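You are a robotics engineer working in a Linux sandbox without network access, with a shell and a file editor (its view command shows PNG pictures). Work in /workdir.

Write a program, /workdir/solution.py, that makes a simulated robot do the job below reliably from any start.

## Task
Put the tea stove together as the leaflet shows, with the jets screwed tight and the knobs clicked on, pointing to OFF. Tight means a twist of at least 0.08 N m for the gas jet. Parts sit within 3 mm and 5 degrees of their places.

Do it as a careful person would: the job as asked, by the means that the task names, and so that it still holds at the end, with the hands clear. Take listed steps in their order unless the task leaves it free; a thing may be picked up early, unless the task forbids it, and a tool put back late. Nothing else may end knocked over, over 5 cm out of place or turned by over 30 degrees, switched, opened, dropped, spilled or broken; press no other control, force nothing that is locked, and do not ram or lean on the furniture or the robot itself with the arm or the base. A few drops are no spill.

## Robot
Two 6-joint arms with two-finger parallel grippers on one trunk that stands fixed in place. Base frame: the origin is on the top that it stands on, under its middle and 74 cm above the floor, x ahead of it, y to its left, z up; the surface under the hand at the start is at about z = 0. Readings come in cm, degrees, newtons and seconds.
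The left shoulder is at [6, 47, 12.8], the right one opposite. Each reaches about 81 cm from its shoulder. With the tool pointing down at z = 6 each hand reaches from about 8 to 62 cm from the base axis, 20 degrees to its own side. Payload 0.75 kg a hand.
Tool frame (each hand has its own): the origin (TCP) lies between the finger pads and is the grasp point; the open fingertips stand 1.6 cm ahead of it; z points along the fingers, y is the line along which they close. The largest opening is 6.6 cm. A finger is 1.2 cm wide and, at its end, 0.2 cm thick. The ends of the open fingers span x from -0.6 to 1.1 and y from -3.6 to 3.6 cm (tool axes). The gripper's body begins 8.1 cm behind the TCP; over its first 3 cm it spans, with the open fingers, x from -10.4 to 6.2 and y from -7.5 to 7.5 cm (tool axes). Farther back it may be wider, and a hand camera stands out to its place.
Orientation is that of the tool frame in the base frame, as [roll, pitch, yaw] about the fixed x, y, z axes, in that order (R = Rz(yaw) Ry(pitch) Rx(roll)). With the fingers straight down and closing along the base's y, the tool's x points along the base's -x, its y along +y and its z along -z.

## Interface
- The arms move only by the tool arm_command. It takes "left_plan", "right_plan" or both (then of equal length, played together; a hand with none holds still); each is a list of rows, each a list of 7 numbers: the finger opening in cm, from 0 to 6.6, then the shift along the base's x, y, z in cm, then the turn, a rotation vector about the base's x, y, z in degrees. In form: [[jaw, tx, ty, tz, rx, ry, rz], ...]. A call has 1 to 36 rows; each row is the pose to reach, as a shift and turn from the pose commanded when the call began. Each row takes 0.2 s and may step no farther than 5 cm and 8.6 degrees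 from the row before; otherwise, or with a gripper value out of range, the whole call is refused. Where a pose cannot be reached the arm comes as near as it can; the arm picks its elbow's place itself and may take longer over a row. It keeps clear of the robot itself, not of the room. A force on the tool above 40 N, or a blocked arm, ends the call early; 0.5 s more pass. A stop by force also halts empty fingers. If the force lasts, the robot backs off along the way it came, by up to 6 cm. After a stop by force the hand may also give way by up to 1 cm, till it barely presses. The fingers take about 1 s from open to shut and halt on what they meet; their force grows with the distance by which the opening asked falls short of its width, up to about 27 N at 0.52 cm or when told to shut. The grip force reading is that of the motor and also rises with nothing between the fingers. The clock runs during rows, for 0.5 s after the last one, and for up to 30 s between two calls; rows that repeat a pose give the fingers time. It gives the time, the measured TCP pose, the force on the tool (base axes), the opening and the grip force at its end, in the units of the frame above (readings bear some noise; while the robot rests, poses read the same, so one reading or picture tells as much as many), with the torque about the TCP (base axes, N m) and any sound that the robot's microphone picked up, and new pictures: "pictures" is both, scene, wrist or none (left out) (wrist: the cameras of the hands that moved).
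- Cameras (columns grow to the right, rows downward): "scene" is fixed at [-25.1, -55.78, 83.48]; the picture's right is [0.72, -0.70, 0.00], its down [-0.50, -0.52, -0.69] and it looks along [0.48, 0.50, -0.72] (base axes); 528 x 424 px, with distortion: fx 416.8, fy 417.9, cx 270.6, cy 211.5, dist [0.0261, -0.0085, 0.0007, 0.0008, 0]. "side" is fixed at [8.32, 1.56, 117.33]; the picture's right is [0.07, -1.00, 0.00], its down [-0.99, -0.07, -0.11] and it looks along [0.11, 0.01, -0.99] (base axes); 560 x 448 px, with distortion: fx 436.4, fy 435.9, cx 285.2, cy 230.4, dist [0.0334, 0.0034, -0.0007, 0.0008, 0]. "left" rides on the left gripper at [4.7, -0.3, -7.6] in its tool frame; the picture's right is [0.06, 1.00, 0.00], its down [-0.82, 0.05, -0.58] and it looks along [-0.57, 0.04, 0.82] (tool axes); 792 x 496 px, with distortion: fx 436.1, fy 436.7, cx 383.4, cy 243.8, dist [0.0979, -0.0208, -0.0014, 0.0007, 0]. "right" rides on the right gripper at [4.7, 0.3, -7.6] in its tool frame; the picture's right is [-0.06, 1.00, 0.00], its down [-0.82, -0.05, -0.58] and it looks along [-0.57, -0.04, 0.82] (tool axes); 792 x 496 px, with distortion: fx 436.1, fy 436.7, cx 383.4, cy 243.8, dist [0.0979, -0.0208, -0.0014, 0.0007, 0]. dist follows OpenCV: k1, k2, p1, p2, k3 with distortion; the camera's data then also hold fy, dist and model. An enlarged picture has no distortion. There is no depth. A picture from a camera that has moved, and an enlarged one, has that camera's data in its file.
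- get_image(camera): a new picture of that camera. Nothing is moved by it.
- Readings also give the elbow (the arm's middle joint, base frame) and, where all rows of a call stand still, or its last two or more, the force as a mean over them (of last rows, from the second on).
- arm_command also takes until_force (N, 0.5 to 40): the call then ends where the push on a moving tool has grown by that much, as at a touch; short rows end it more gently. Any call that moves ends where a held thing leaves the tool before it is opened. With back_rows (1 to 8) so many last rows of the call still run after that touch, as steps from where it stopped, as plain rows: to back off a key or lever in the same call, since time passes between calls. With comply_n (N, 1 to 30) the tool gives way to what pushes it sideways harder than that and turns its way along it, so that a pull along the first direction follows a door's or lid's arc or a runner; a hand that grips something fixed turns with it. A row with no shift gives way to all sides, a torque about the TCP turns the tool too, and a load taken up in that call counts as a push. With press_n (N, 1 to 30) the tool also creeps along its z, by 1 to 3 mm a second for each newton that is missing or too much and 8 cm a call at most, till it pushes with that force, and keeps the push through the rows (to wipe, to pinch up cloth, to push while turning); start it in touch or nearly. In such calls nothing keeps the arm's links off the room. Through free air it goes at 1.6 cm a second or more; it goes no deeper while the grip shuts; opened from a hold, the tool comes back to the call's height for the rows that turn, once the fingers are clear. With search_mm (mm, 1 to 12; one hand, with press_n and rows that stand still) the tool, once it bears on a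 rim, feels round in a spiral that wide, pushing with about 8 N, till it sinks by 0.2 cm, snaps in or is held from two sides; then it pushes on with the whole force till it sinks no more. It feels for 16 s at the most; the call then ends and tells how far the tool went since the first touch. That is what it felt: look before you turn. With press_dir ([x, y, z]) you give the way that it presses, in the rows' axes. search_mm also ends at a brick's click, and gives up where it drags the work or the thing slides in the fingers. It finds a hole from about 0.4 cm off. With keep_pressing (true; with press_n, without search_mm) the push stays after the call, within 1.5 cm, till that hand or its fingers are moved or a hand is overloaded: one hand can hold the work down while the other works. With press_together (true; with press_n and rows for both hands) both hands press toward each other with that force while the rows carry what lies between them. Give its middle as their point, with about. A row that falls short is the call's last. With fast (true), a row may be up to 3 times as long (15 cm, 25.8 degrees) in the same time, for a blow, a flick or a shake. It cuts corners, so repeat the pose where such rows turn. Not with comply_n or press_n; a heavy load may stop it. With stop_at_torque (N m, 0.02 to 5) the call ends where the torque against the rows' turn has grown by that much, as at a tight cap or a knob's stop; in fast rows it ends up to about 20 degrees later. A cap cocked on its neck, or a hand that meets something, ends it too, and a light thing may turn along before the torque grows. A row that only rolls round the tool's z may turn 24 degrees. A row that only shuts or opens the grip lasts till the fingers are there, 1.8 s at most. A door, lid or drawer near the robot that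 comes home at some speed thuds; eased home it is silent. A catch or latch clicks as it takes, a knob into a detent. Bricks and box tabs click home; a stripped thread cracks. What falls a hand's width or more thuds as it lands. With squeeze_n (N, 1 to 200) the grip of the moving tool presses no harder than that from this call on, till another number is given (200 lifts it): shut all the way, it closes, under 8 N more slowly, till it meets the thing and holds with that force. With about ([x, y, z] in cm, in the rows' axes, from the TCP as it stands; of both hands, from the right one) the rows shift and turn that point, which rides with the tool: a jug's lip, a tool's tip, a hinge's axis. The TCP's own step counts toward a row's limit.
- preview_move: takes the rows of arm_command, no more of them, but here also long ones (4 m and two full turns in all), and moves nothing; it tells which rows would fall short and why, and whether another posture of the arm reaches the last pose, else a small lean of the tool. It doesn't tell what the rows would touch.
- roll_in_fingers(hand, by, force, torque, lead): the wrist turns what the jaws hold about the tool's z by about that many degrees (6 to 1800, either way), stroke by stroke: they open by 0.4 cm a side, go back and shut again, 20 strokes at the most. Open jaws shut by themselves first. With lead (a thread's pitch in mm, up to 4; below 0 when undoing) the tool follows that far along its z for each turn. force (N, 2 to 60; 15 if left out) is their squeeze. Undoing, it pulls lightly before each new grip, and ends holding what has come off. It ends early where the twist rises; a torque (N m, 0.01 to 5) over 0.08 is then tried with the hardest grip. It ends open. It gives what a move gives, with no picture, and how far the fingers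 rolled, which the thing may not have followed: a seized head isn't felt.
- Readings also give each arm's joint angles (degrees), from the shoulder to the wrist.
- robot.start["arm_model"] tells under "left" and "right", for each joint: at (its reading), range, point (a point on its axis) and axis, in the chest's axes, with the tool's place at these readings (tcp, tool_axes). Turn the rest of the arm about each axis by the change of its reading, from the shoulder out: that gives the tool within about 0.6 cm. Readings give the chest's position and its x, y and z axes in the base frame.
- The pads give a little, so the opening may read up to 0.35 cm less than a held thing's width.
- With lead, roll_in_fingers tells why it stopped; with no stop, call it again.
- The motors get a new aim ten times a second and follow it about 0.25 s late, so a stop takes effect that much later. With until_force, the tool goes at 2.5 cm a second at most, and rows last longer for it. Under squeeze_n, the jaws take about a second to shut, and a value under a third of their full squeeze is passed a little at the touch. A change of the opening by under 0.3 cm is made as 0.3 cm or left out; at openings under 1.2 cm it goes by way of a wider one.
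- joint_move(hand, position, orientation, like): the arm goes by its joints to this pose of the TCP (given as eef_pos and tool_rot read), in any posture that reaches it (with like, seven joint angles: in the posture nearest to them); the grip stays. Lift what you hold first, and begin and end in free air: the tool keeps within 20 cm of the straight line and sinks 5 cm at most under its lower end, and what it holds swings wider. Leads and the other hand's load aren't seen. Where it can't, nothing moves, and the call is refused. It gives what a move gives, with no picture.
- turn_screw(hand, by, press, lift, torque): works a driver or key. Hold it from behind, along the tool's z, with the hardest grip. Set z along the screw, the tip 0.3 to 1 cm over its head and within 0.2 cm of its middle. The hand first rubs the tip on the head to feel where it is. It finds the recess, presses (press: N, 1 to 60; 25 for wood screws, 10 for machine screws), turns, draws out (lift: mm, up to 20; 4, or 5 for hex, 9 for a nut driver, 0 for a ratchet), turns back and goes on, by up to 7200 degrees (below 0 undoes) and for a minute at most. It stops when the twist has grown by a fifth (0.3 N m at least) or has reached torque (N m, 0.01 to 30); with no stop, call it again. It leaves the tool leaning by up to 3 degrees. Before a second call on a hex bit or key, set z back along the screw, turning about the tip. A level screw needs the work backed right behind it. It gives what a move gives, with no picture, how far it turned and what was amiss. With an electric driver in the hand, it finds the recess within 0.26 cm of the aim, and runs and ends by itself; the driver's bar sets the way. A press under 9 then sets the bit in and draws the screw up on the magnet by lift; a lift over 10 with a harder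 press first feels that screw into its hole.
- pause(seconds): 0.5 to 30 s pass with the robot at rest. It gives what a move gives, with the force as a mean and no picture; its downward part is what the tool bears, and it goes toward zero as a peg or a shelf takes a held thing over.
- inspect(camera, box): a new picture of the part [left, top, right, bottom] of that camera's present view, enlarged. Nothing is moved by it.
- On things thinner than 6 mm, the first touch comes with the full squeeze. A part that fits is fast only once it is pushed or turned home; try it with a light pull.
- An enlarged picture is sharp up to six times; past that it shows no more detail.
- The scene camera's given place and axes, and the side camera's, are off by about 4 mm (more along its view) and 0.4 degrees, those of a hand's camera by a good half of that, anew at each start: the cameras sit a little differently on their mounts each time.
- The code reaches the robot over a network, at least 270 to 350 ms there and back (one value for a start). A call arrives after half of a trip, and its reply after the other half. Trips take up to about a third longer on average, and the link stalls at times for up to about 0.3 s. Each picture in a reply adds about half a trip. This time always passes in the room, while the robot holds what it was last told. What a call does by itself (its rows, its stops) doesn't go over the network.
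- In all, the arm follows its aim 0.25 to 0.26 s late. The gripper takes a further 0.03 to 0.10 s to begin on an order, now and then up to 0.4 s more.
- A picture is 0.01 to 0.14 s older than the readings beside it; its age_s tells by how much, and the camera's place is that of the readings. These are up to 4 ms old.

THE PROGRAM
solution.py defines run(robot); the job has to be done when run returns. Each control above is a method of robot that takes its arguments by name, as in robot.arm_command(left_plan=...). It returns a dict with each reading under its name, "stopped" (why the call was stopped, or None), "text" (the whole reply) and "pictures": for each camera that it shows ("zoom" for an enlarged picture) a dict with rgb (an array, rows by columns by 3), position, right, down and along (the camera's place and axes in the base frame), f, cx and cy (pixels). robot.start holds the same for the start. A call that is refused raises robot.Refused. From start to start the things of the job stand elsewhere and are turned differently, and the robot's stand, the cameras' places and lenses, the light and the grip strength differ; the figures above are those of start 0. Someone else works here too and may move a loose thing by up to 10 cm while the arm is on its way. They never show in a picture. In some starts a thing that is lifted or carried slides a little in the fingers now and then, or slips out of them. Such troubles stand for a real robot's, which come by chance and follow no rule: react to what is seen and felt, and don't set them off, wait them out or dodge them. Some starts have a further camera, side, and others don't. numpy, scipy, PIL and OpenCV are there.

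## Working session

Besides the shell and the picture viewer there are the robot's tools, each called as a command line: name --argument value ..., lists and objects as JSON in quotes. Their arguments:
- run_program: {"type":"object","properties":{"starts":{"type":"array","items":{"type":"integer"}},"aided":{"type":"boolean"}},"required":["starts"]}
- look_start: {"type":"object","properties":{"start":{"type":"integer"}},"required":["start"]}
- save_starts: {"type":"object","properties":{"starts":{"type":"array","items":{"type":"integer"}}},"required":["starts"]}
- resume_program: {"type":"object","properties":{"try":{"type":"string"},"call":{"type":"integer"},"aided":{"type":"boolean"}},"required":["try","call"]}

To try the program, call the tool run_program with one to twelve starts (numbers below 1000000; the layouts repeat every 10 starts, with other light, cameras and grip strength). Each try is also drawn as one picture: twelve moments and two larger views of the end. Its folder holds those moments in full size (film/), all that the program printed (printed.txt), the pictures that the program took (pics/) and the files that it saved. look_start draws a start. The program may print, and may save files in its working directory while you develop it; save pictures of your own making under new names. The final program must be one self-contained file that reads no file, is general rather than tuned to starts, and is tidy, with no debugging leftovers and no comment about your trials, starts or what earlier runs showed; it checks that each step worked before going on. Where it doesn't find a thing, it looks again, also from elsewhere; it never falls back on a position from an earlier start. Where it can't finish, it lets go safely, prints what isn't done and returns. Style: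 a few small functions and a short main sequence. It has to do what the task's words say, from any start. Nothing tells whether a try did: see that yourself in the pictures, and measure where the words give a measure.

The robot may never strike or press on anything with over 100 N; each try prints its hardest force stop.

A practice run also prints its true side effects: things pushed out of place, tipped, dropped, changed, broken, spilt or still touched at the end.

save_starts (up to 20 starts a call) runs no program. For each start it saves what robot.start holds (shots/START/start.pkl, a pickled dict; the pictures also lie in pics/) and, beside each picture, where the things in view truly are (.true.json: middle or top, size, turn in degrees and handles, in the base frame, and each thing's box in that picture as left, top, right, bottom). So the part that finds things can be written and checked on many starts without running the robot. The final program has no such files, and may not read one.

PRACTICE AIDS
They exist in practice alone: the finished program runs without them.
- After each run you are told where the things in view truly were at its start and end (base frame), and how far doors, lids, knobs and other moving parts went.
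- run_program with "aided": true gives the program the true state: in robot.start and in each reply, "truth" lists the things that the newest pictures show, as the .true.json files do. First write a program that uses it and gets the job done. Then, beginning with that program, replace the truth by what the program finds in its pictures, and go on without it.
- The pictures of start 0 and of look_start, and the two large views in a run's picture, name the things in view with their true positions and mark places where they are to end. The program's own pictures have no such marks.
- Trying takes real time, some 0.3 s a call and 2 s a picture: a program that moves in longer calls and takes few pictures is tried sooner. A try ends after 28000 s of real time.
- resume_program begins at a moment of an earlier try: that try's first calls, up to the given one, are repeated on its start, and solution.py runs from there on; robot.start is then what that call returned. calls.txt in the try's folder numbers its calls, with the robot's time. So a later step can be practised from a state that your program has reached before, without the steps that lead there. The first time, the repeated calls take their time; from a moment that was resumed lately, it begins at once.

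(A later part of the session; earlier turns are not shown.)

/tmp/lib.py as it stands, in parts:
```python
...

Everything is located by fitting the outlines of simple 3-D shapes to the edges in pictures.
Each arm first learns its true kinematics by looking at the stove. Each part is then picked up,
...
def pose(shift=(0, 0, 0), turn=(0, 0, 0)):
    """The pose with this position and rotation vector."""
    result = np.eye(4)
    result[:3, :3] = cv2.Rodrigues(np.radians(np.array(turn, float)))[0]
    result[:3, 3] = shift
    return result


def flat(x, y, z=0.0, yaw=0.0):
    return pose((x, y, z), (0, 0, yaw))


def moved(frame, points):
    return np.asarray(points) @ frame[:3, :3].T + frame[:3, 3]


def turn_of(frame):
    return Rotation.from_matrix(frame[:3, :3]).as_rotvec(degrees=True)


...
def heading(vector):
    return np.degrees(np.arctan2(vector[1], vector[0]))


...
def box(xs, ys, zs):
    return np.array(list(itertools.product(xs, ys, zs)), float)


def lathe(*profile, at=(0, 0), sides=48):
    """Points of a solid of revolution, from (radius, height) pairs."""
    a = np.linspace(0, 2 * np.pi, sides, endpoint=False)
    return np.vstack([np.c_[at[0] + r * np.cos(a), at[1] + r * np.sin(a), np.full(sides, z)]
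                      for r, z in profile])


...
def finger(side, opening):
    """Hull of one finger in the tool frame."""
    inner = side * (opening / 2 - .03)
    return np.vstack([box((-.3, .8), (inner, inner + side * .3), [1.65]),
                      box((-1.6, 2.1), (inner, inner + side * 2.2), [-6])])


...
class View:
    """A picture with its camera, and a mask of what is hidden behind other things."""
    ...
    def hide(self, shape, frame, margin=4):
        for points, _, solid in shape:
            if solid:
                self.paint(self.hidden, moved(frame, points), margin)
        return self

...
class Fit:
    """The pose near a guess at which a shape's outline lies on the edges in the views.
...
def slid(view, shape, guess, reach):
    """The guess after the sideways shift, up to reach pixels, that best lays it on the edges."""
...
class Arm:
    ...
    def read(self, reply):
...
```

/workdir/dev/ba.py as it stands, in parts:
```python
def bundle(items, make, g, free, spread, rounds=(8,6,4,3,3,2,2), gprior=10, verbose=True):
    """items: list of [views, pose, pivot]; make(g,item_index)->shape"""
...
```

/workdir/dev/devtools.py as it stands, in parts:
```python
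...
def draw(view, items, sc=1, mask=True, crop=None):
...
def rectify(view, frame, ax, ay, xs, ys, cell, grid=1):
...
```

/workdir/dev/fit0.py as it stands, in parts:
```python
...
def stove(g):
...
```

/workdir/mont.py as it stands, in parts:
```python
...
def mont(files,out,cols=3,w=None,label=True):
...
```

View /workdir/v/m.png

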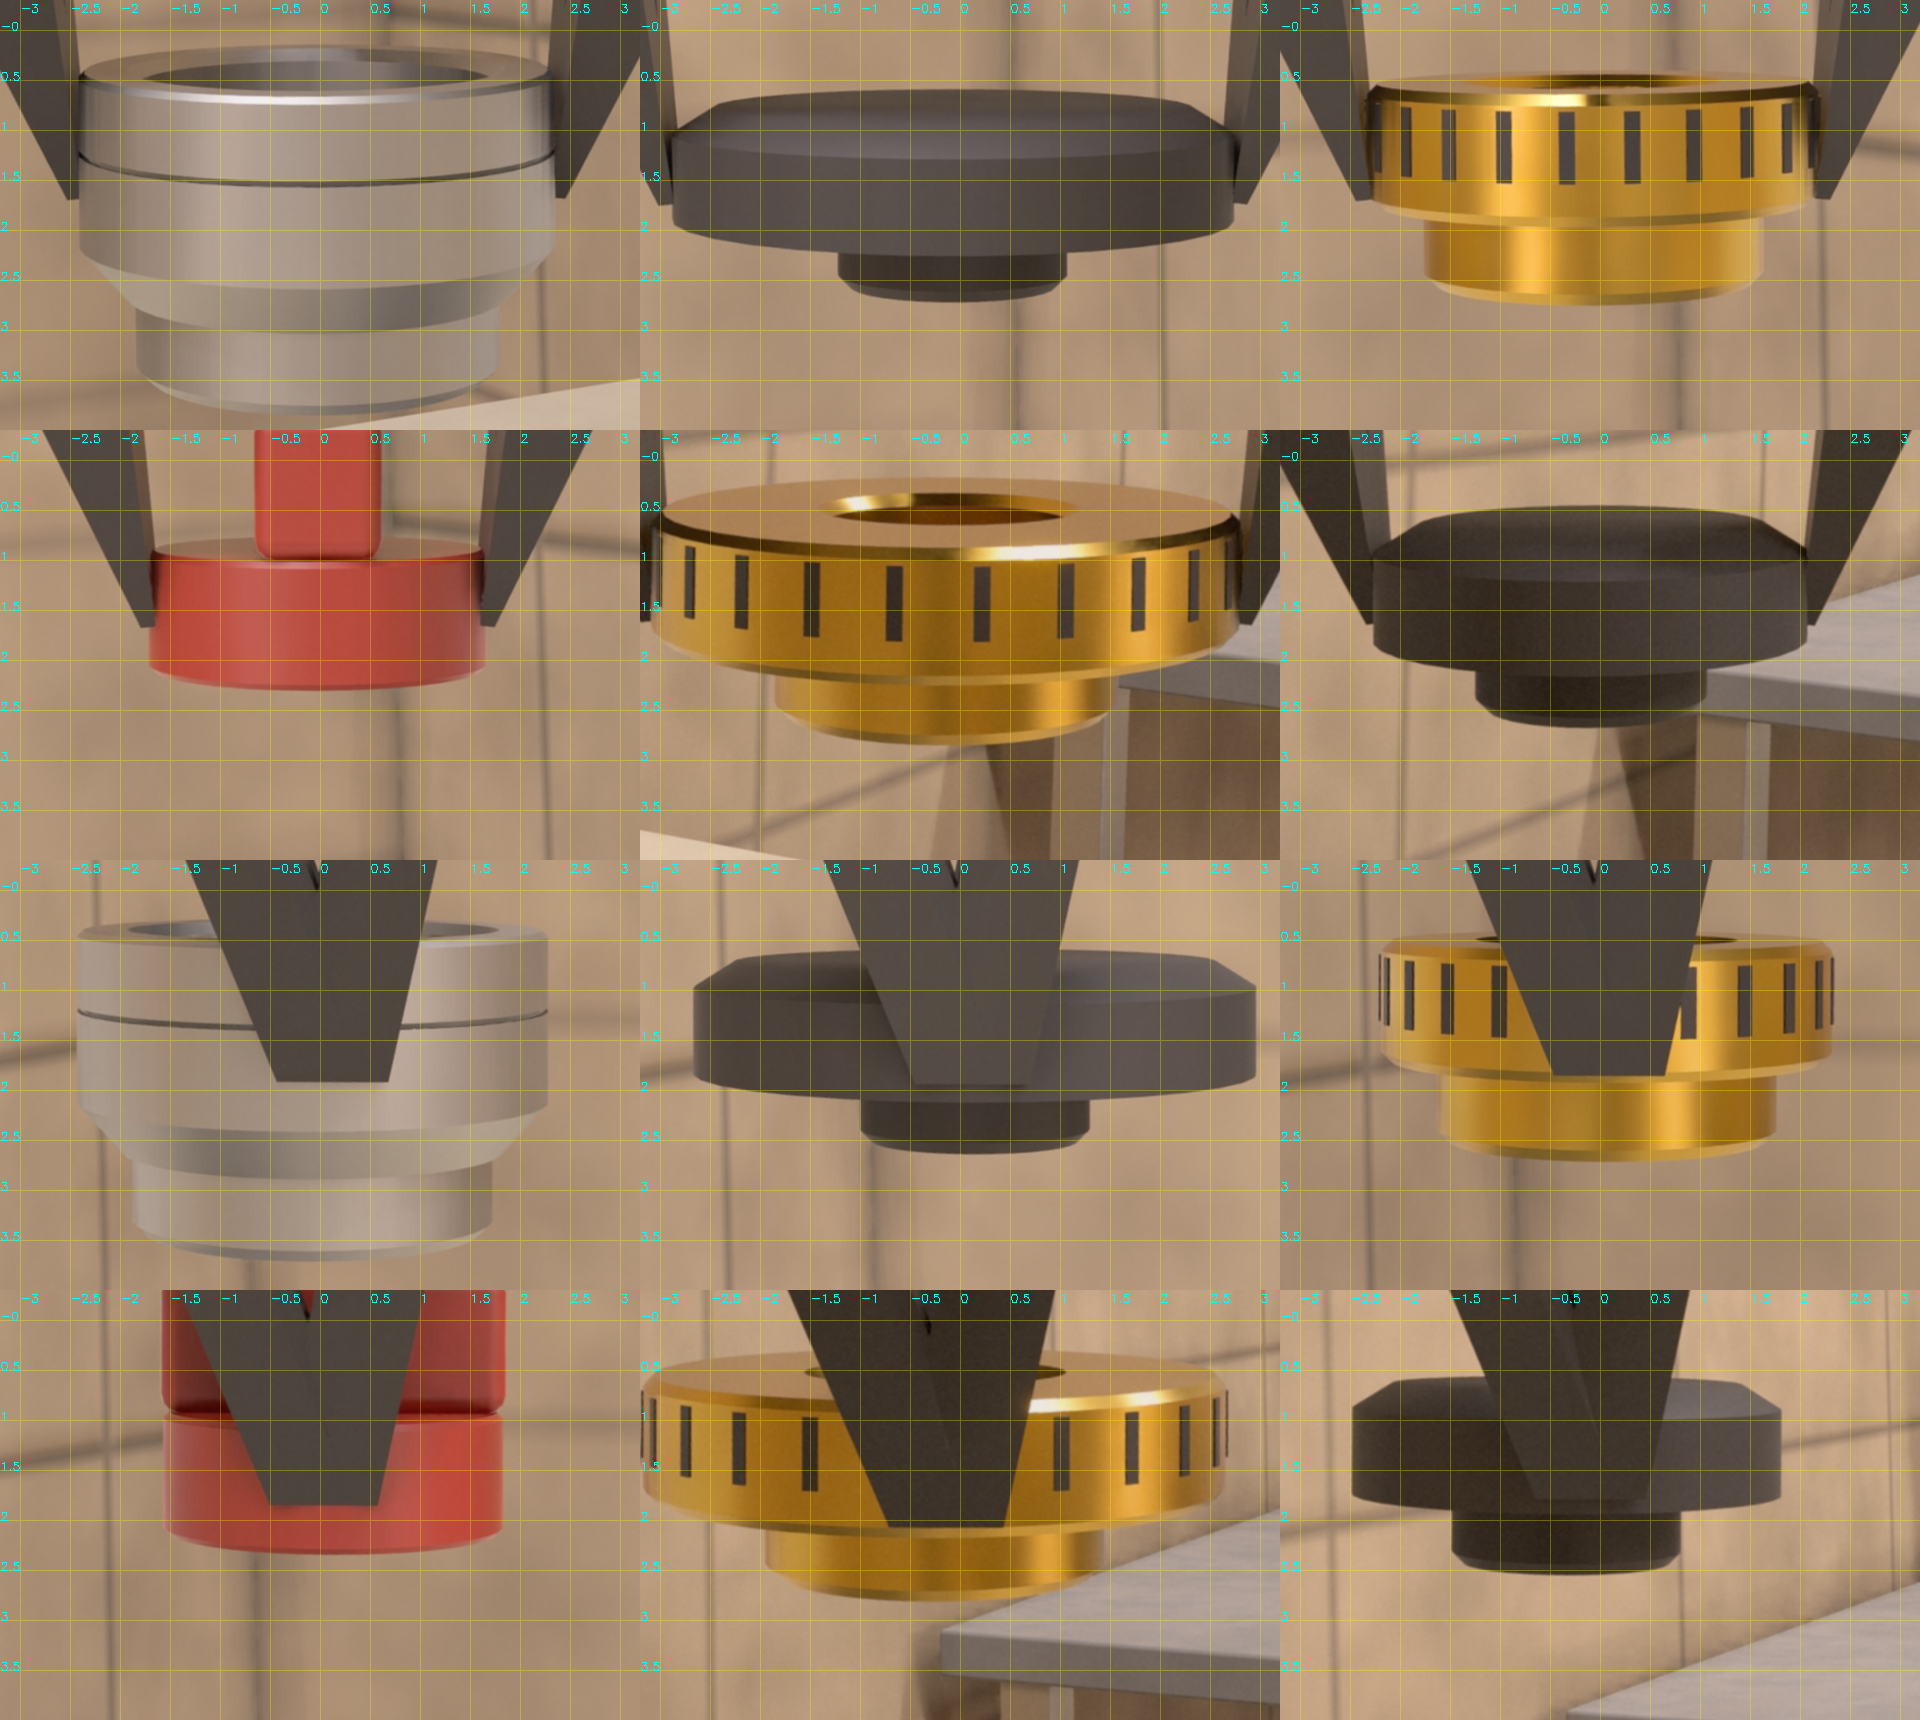

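View /workdir/v/m2.png

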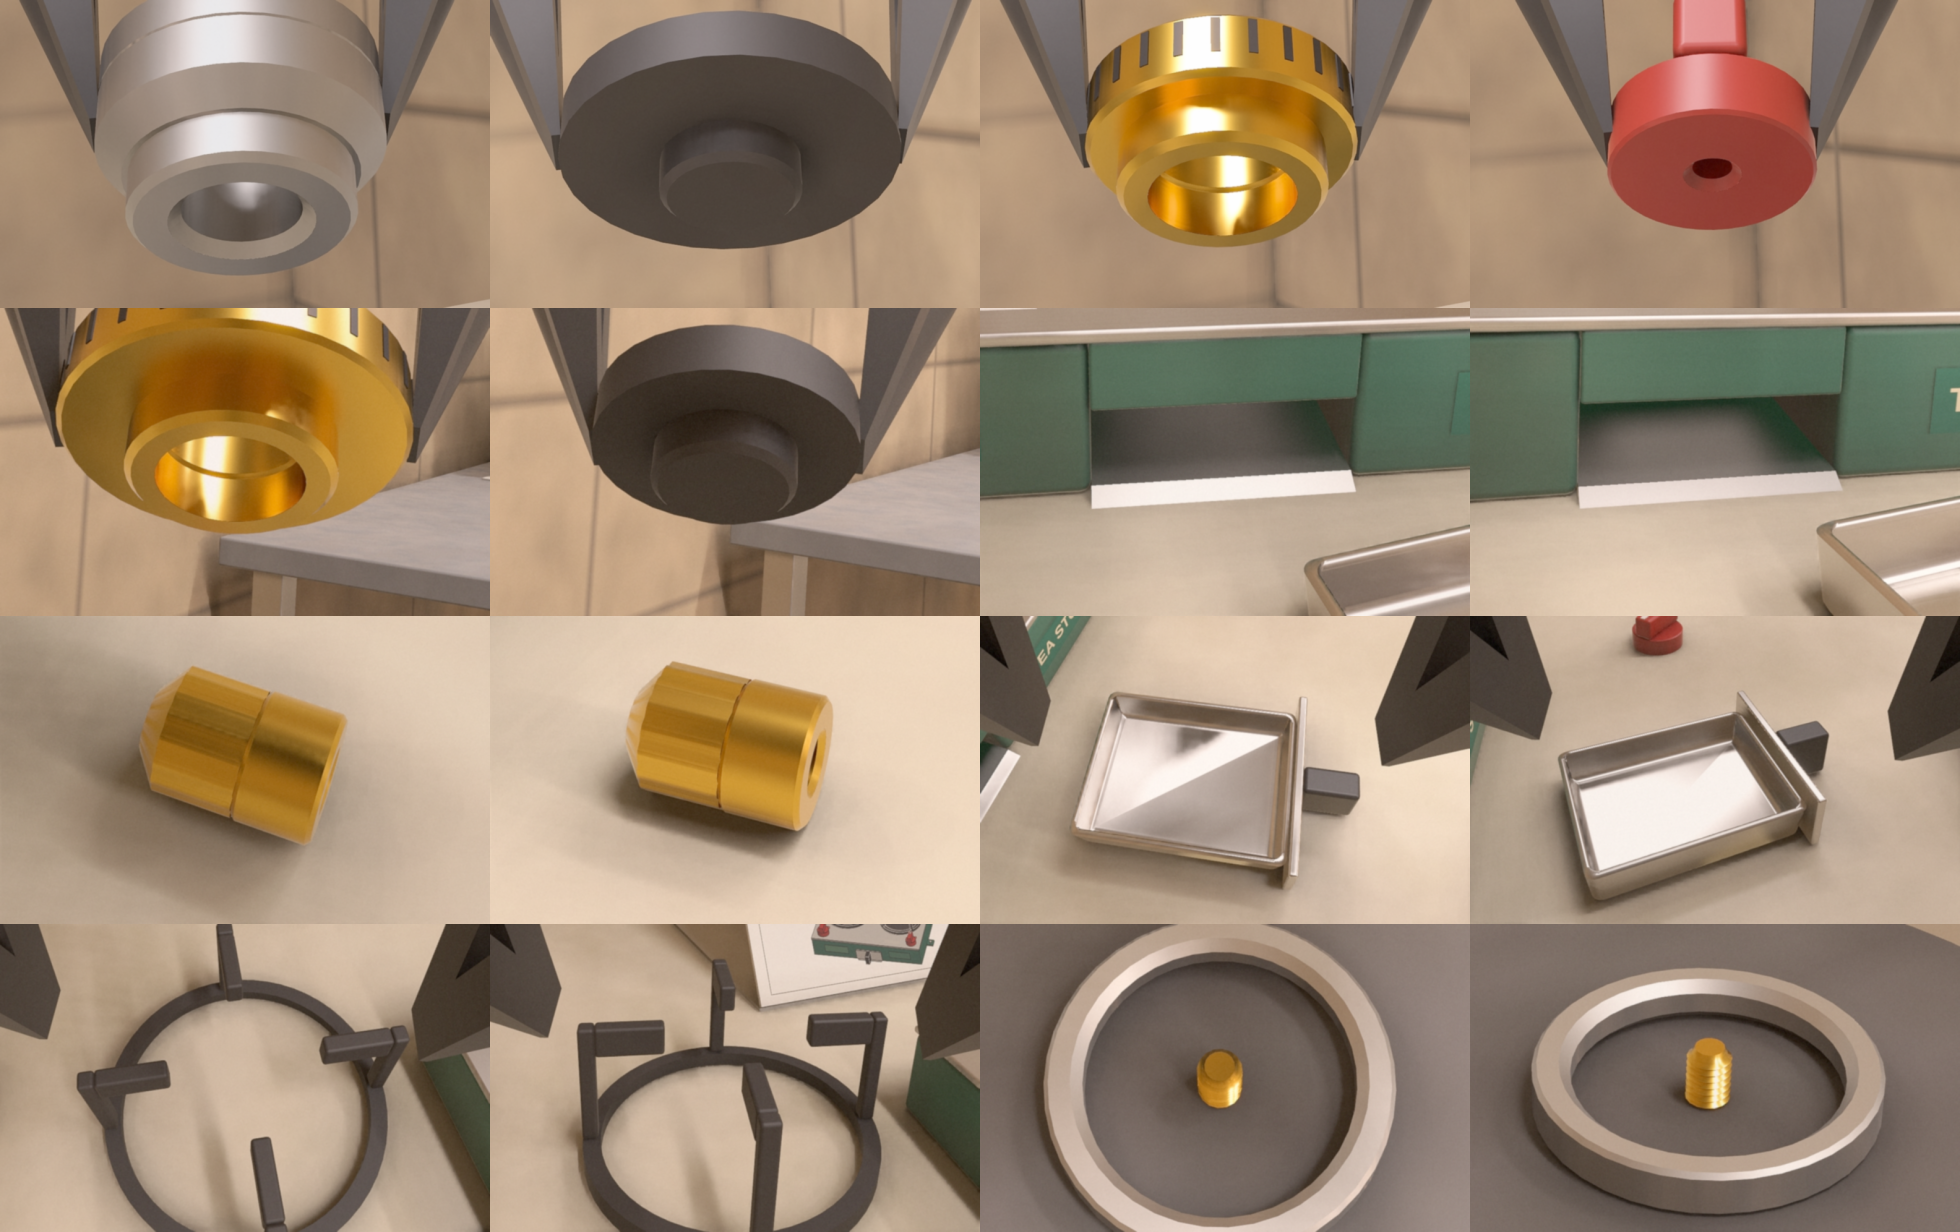

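```bash
cd /workdir/dev; cat > t8.py <<'E'
exec(open('lib.py').read()); exec(open('devtools.py').read()); exec(open('ba.py').read()); sys.path.insert(0,'..'); from mont import mont
D=pickle.load(open('../runs/013_start1/log.pkl','rb')); Z=D['Z']; stove=D['stove']
def views(tag):
    out=[]
    for z in Z:
        if z['tag']==tag:
            v=View(z['pic'],z['camera']); t,o=z['tools']['left']
            v.hide([(finger(s,o),'',True) for s in(1,-1)],t,25); out.append(v)
    return out
ims=[]
def show(items,sh):
    for vs,T,_ in items:
        for v in vs: ims.append(draw(v,[(sh,T)]))
def support(g,n=0):
    p=[(lathe((g['ro'],0),(g['ro'],g['h'])),'dark',False),]
    p=[]
    for k in range(24):
        a=np.radians([k*15-1,k*15+7.5,k*15+16]); p.append((np.array([[r*np.cos(t),r*np.sin(t),z] for r in(g['ri'],g['ro']) for t in a for z in(0,g['h'])]),'dark',True))
    for k in range(4):
        p+=[(moved(flat(0,0,0,90*k),box((g['pi'],g['po']),(-g['w'],g['w']),(0.1,g['H']))),'dark',True),(moved(flat(0,0,0,90*k),box((g['bi'],g['po']-.1),(-g['w'],g['w']),(g['bz'],g['H']))),'dark',True)]
    return p
g=dict(ri=6.15,ro=6.9,h=.6,pi=6.2,po=6.85,w=.35,H=6.6,bi=3.2,bz=5.4)
items=[]
for v in views('support'):
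    f=Fit([v],support(g),flat(49.2,31.7,0,128),(1,1,.3,.5,.5,4),(20,14,8,5,3)); items.append([[v],f.pose,None]); print(f.quality,f.pose[:3,3],turn_of(f.pose))
g=bundle(items,support,g,['ri','h','pi','po','w','H','bi','bz'],(1,1,.5,.3,.3,3),rounds=(10,8,6,4,3,3,2)); show(items,support(g)); print([i[1][:3,3] for i in items])
def pan(g,n=0):
    return [(box((0,g['L']),(-g['w'],g['w']),(0,g['h'])),'any',True),(box((-g['t'],0),(-4,4),(g['pz'],2.6)),'any',True),(box((-g['hl'],-g['t']),(-g['hw'],g['hw']),(g['hz'],g['hh'])),'dark',True),
            (box((0.25,g['L']-g['k']),(-g['w']+g['k'],g['w']-g['k']),[g['h']]),'any',False)][:3]
g=dict(L=9.2,w=3.35,h=1.8,t=.3,pz=0,hl=2.8,hw=.5,hz=.3,hh=2.3,k=.3)
items=[]
for v in views('pan'):
    f=Fit([v],pan(g),flat(19,-.4,0,-79+90)@pose((-3.2,0,0)),(1,1,.2,.3,.3,4),(30,20,14,8,5,3)); items.append([[v],f.pose,None]); print(f.quality,f.pose[:3,3],turn_of(f.pose))
g=bundle(items,pan,g,['L','w','h','t','pz','hl','hw','hz','hh'],(1,1,.5,.2,.2,3),rounds=(14,10,8,6,4,3,3,2)); show(items,pan(g)); print([i[1][:3,3] for i in items])
def jet(g,n=0):
    return [(lathe((g['rb']-.07,0),(g['rb'],.07),(g['rb'],1.0)),'brass',True),(lathe((.8,g['m']),(.8,g['c']),(g['rt'],g['L'])),'brass',True)]
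g=dict(rb=.77,m=1.05,c=2.0,rt=.5,L=2.3); items=[]
for v in views('jet'):
    fs=[Fit([v],jet(g),slid(v,jet(g),flat(23.7,13.5,.8,y)@pose(turn=(0,90,0))@pose((0,0,-1.15)),60),(.3,.5,.5,10,1,.01),(30,20,14,8,5,3)) for y in range(0,360,30)]
    f=max(fs,key=lambda f:f.quality); items.append([[v],f.pose,None]); print(f.quality,f.pose[:3,3],heading(f.pose[:,2]))
g=bundle(items,jet,g,['rb','c','rt','L'],(1,1,1,3,.3,.01),rounds=(8,6,4,3,3,2)); show(items,jet(g)); print([i[1][:3,3] for i in items])
for v in views('slot'):
    ims.append(rectify(v,stove@pose((-10,0,0)),1,2,(-5,5),(6,-1),.0125,.5))
mont(ims,'../v/m.png',3,640)
E
python3 t8.py
```

```text
0.263262736502695 [49.32 31.78  0.24] [ -1.01   0.68 128.12]
0.3005935859281427 [48.9  31.73  0.73] [  0.04   0.13 127.59]
{'ri': 6.147, 'ro': 6.9, 'h': 0.815, 'pi': 6.173, 'po': 6.811, 'w': 0.361, 'H': 6.718, 'bi': 3.171, 'bz': 5.702} q 0.38
[array([49.34, 31.76,  0.12]), array([48.87, 31.74,  0.55])]
0.7910327618757883 [16.05 -1.28 -0.17] [ 0.66 -0.58 11.17]
0.8035818994726454 [15.93 -1.6  -0.19] [ 0.84  0.28 10.8 ]
{'L': 9.07, 'w': 3.286, 'h': 1.81, 't': 0.31, 'pz': -0.021, 'hl': 2.733, 'hw': 0.555, 'hz': 0.309, 'hh': 2.518, 'k': 0.3} q 0.90
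[array([16.06, -1.15,  0.16]), array([16.03, -1.37,  0.03])]
0.5771505918502807 [22.77 13.08  0.73] 10.269368717072071
0.5652619439584238 [22.88 12.84  0.83] 13.575942426627755
{'rb': 0.819, 'm': 1.05, 'c': 2.047, 'rt': 0.373, 'L': 2.369} q 0.99
[array([22.79, 12.97,  0.57]), array([22.93, 12.79,  0.71])]
```

View /workdir/v/m.png

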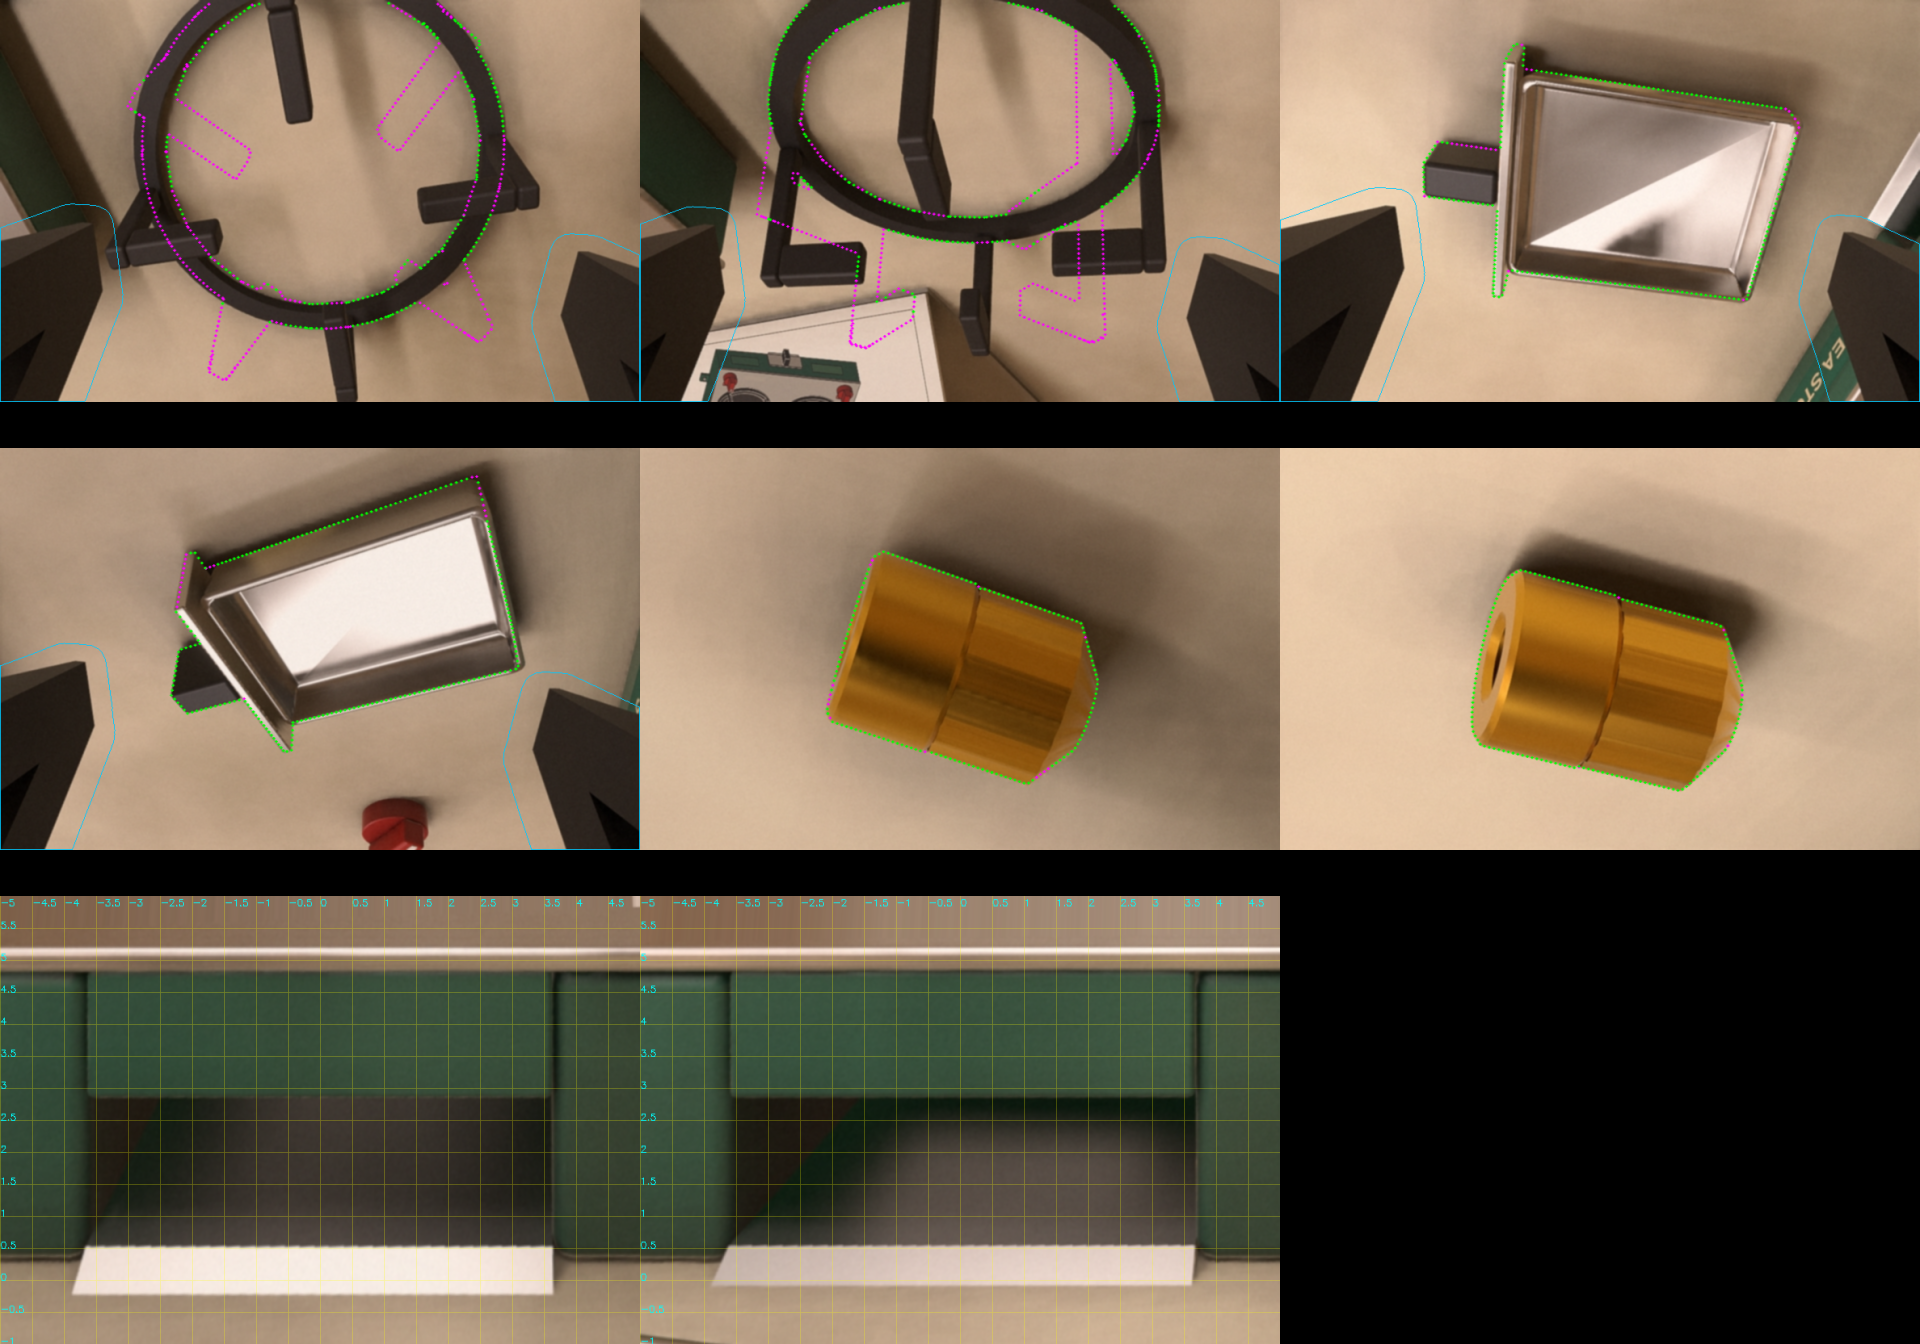

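```bash
cd /workdir/dev; cat > t8.py <<'E'
exec(open('lib.py').read()); exec(open('devtools.py').read()); exec(open('ba.py').read()); sys.path.insert(0,'..'); from mont import mont
D=pickle.load(open('../runs/013_start1/log.pkl','rb')); Z=D['Z']; stove=D['stove']
def fing(side,opening):
    inner=side*(opening/2-.05)
    return np.vstack([box((-.15,.9),(inner,inner+side*.25),[1.7]),box((-2.7,2.3),(inner+side*.3,inner+side*2.7),[-4.5])])
def views(tag):
    out=[]
    for z in Z:
        if z['tag']==tag:
            v=View(z['pic'],z['camera']); t,o=z['tools']['left']
            v.hide([(fing(s,o),'',True) for s in(1,-1)],t,25); out.append(v)
    return out
ims=[]
def support(g,n=0):
    p=[]
    for k in range(24):
        a=np.radians([k*15-1,k*15+7.5,k*15+16]); p.append((np.array([[r*np.cos(t),r*np.sin(t),z] for r in(g['ri'],g['ro']) for t in a for z in(0,g['h'])]),'dark',True))
    for k in range(4):
        p+=[(moved(flat(0,0,0,90*k+45),box((g['pi'],g['po']),(-g['w'],g['w']),(0.1,g['H']))),'dark',True),(moved(flat(0,0,0,90*k+45),box((g['bi'],g['po']-.1),(-g['w'],g['w']),(g['bz'],g['H']))),'dark',True)]
    return p
g=dict(ri=6.15,ro=6.9,h=.6,pi=6.2,po=6.85,w=.35,H=6.6,bi=3.2,bz=5.4)
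items=[]
for v in views('support'):
    f=Fit([v],support(g),flat(49.2,31.7,0.2,128),(1,1,.3,.5,.5,4),(20,14,8,5,3)); items.append([[v],f.pose,None])
g=bundle(items,support,g,['ro','ri','h','pi','po','w','bi','bz'],(1,1,.5,.3,.3,3),rounds=(10,8,6,4,3,3,2)); print([i[1][:3,3] for i in items])
ims.append(draw(items[1][0][0],[(support(g),items[1][1])]))
def cup(g,n=0): return [(lathe((1.64,0),(1.79,.15),(g['r'],1.3),(g['r'],2.9),(g['r']-.08,3)),'any',True),(lathe((g['a'],g['az'])),'any',False),(lathe((g['b'],g['bz'])),'any',False)]
def crown(g,n=0): return [(lathe((1.56,0),(1.68,.12),(1.68,.8)),'brass',True),(lathe((g['r']-.08,.8),(g['r'],.88),(g['r'],1.9),(g['r']-.1,2)),'brass',True),(lathe((g['a'],2)),'any',False)]
def cap(g,n=0): return [(lathe((g['r'],.6),(g['r'],1.5),(g['r']-.45,1.8)),'dark',True)]
def knob(g,n=0): return [(lathe((g['r'],0),(g['r'],1.2)),'red',True),(box((-g['l'],g['l']),(-g['w'],g['w']),(1.2,2.58)),'red',True),(box((g['a'],g['b']),(-g['c'],g['c']),[2.61]),'light',False)]
for name,mk,g,free in(('mixer_cup',cup,dict(r=2.35,a=1.8,az=2.95,b=.88,bz=2.15),['a','b','bz']),('small_flame_crown',crown,dict(r=2.22,a=1.25),['a']),('large_flame_crown',crown,dict(r=2.92,a=1.25),['a']),
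   ('large_burner_cap',cap,dict(r=2.8),[]),('small_burner_cap',cap,dict(r=2.15),[]),('gas_knob',knob,dict(r=1.67,l=1.68,w=.6,a=.3,b=1.6,c=.2),['l','w','a','b','c'])):
    items=[]
    for l in D['log']:
        if l['tag'] in(name+' hover',name+' near',name+' held') and l['r']['pictures']:
            t=min((t for t in D['things'] if t['name']==name.replace('_',' ')),key=lambda t:norm(np.subtract(t['centre'][:2],l['tool'][:2,3])))
            v=View(l['r']['pictures'][l['arm']],l['camera']); v.hide([(fing(s,l['r'][l['arm']+'_width']),'',True) for s in(1,-1)],l['tool'],3)
            guess=flat(*t['centre'][:2],0.2,t['yaw']+90)
            if 'held' in l['tag']: guess=l['tool']@inv(grasp)@items[-1][1]
            f=Fit([v],mk(g),guess,(.5,.5,.5,.5,.5,3 if 'knob' in name else .01),(20,14,8,5,3,2)); items.append([[v],f.pose,None]); print(name,l['tag'][-5:],'%.2f'%f.quality,f.pose[:3,3],(inv(l['tool'])@f.pose)[:3,3],(inv(l['tool'])@guess)[:3,3])
        if l['tag']==name+' held' and len(items)==2 and l['tool'][2,3]<6: grasp=l['tool']
    if free: g=bundle(items,mk,g,free,(1,1,.5,.3,.3,3 if 'knob' in name else .01),rounds=(8,6,4,3,3,2))
    if name in('mixer_cup','small_flame_crown','large_flame_crown','large_burner_cap','gas_knob'): ims.append(draw(items[2][0][0],[(mk(g),items[2][1])]))
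mont(ims,'../v/m.png',3,640)
E
python3 t8.py
```

```text
{'ri': 6.396, 'ro': 7.166, 'h': 0.83, 'pi': 6.493, 'po': 7.119, 'w': 0.379, 'H': 6.6, 'bi': 3.409, 'bz': 5.28} q 0.90
[array([49.41, 31.55, -0.38]), array([49.68, 31.47, -0.16])]
mixer_cup hover 0.54 [20.24 29.98  0.26] [ 0.11 -0.11  8.43] [ 0.22 -0.06  8.49]
mixer_cup  near 0.56 [20.24 29.98  0.26] [ 0.16 -0.05  5.3 ] [ 0.28 -0.    5.36]
mixer_cup  held 0.61 [20.66 30.05 18.57] [0.26 0.06 3.13] [0.2  0.16 3.29]
{'r': 2.35, 'a': 1.862, 'az': 2.95, 'b': 0.952, 'bz': 2.128} q 0.88
small_flame_crown hover 0.81 [42.79 52.25  0.32] [0.25 0.03 7.44] [0.14 0.06 7.56]
small_flame_crown  near 0.69 [42.78 52.22  0.32] [ 0.48 -0.03  4.36] [0.35 0.03 4.48]
small_flame_crown  held 0.69 [42.97 52.66 18.02] [0.42 0.06 2.4 ] [0.43 0.   2.34]
{'r': 2.22, 'a': 1.235} q 0.72
large_flame_crown hover 0.78 [ 16.77 -31.16   0.16] [-0.02 -0.16  7.52] [ 0.11 -0.04  7.48]
large_flame_crown  near 0.77 [ 16.79 -31.19   0.18] [ 0.27 -0.07  4.57] [0.39 0.09 4.55]
large_flame_crown  held 0.70 [ 16.84 -30.75  18.09] [ 0.19 -0.    2.58] [ 0.24 -0.27  2.53]
{'r': 2.92, 'a': 1.23} q 0.77
large_burner_cap hover 1.00 [53.54 46.7   0.18] [0.36 0.35 7.49] [0.3  0.35 7.48]
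large_burner_cap  near 1.00 [53.55 46.7   0.18] [ 0.35 -0.04  4.51] [ 0.31 -0.03  4.49]
large_burner_cap  held 1.00 [53.41 46.93 18.45] [0.43 0.05 2.45] [ 0.4  -0.    2.49]
small_burner_cap hover 1.00 [ 20.45 -44.06   0.23] [-0.01  0.1   7.52] [0.13 0.19 7.56]
small_burner_cap  near 1.00 [ 20.44 -44.05   0.26] [ 0.23 -0.08  4.45] [ 0.36 -0.    4.51]
small_burner_cap  held 0.99 [ 21.16 -43.84  18.41] [0.09 0.01 2.4 ] [ 0.1 -0.1  2.4]
gas_knob hover 0.74 [33.24 29.96  0.26] [ 0.27 -0.11  7.21] [0.22 0.03 7.27]
gas_knob  near 0.74 [33.23 29.98  0.26] [ 0.45 -0.12  4.21] [ 0.41 -0.    4.27]
gas_knob  held 0.65 [33.25 30.02 18.6 ] [0.48 0.05 2.07] [ 0.46 -0.15  2.04]
{'r': 1.67, 'l': 1.612, 'w': 0.569, 'a': 0.412, 'b': 1.646, 'c': 0.16} q 0.95
```

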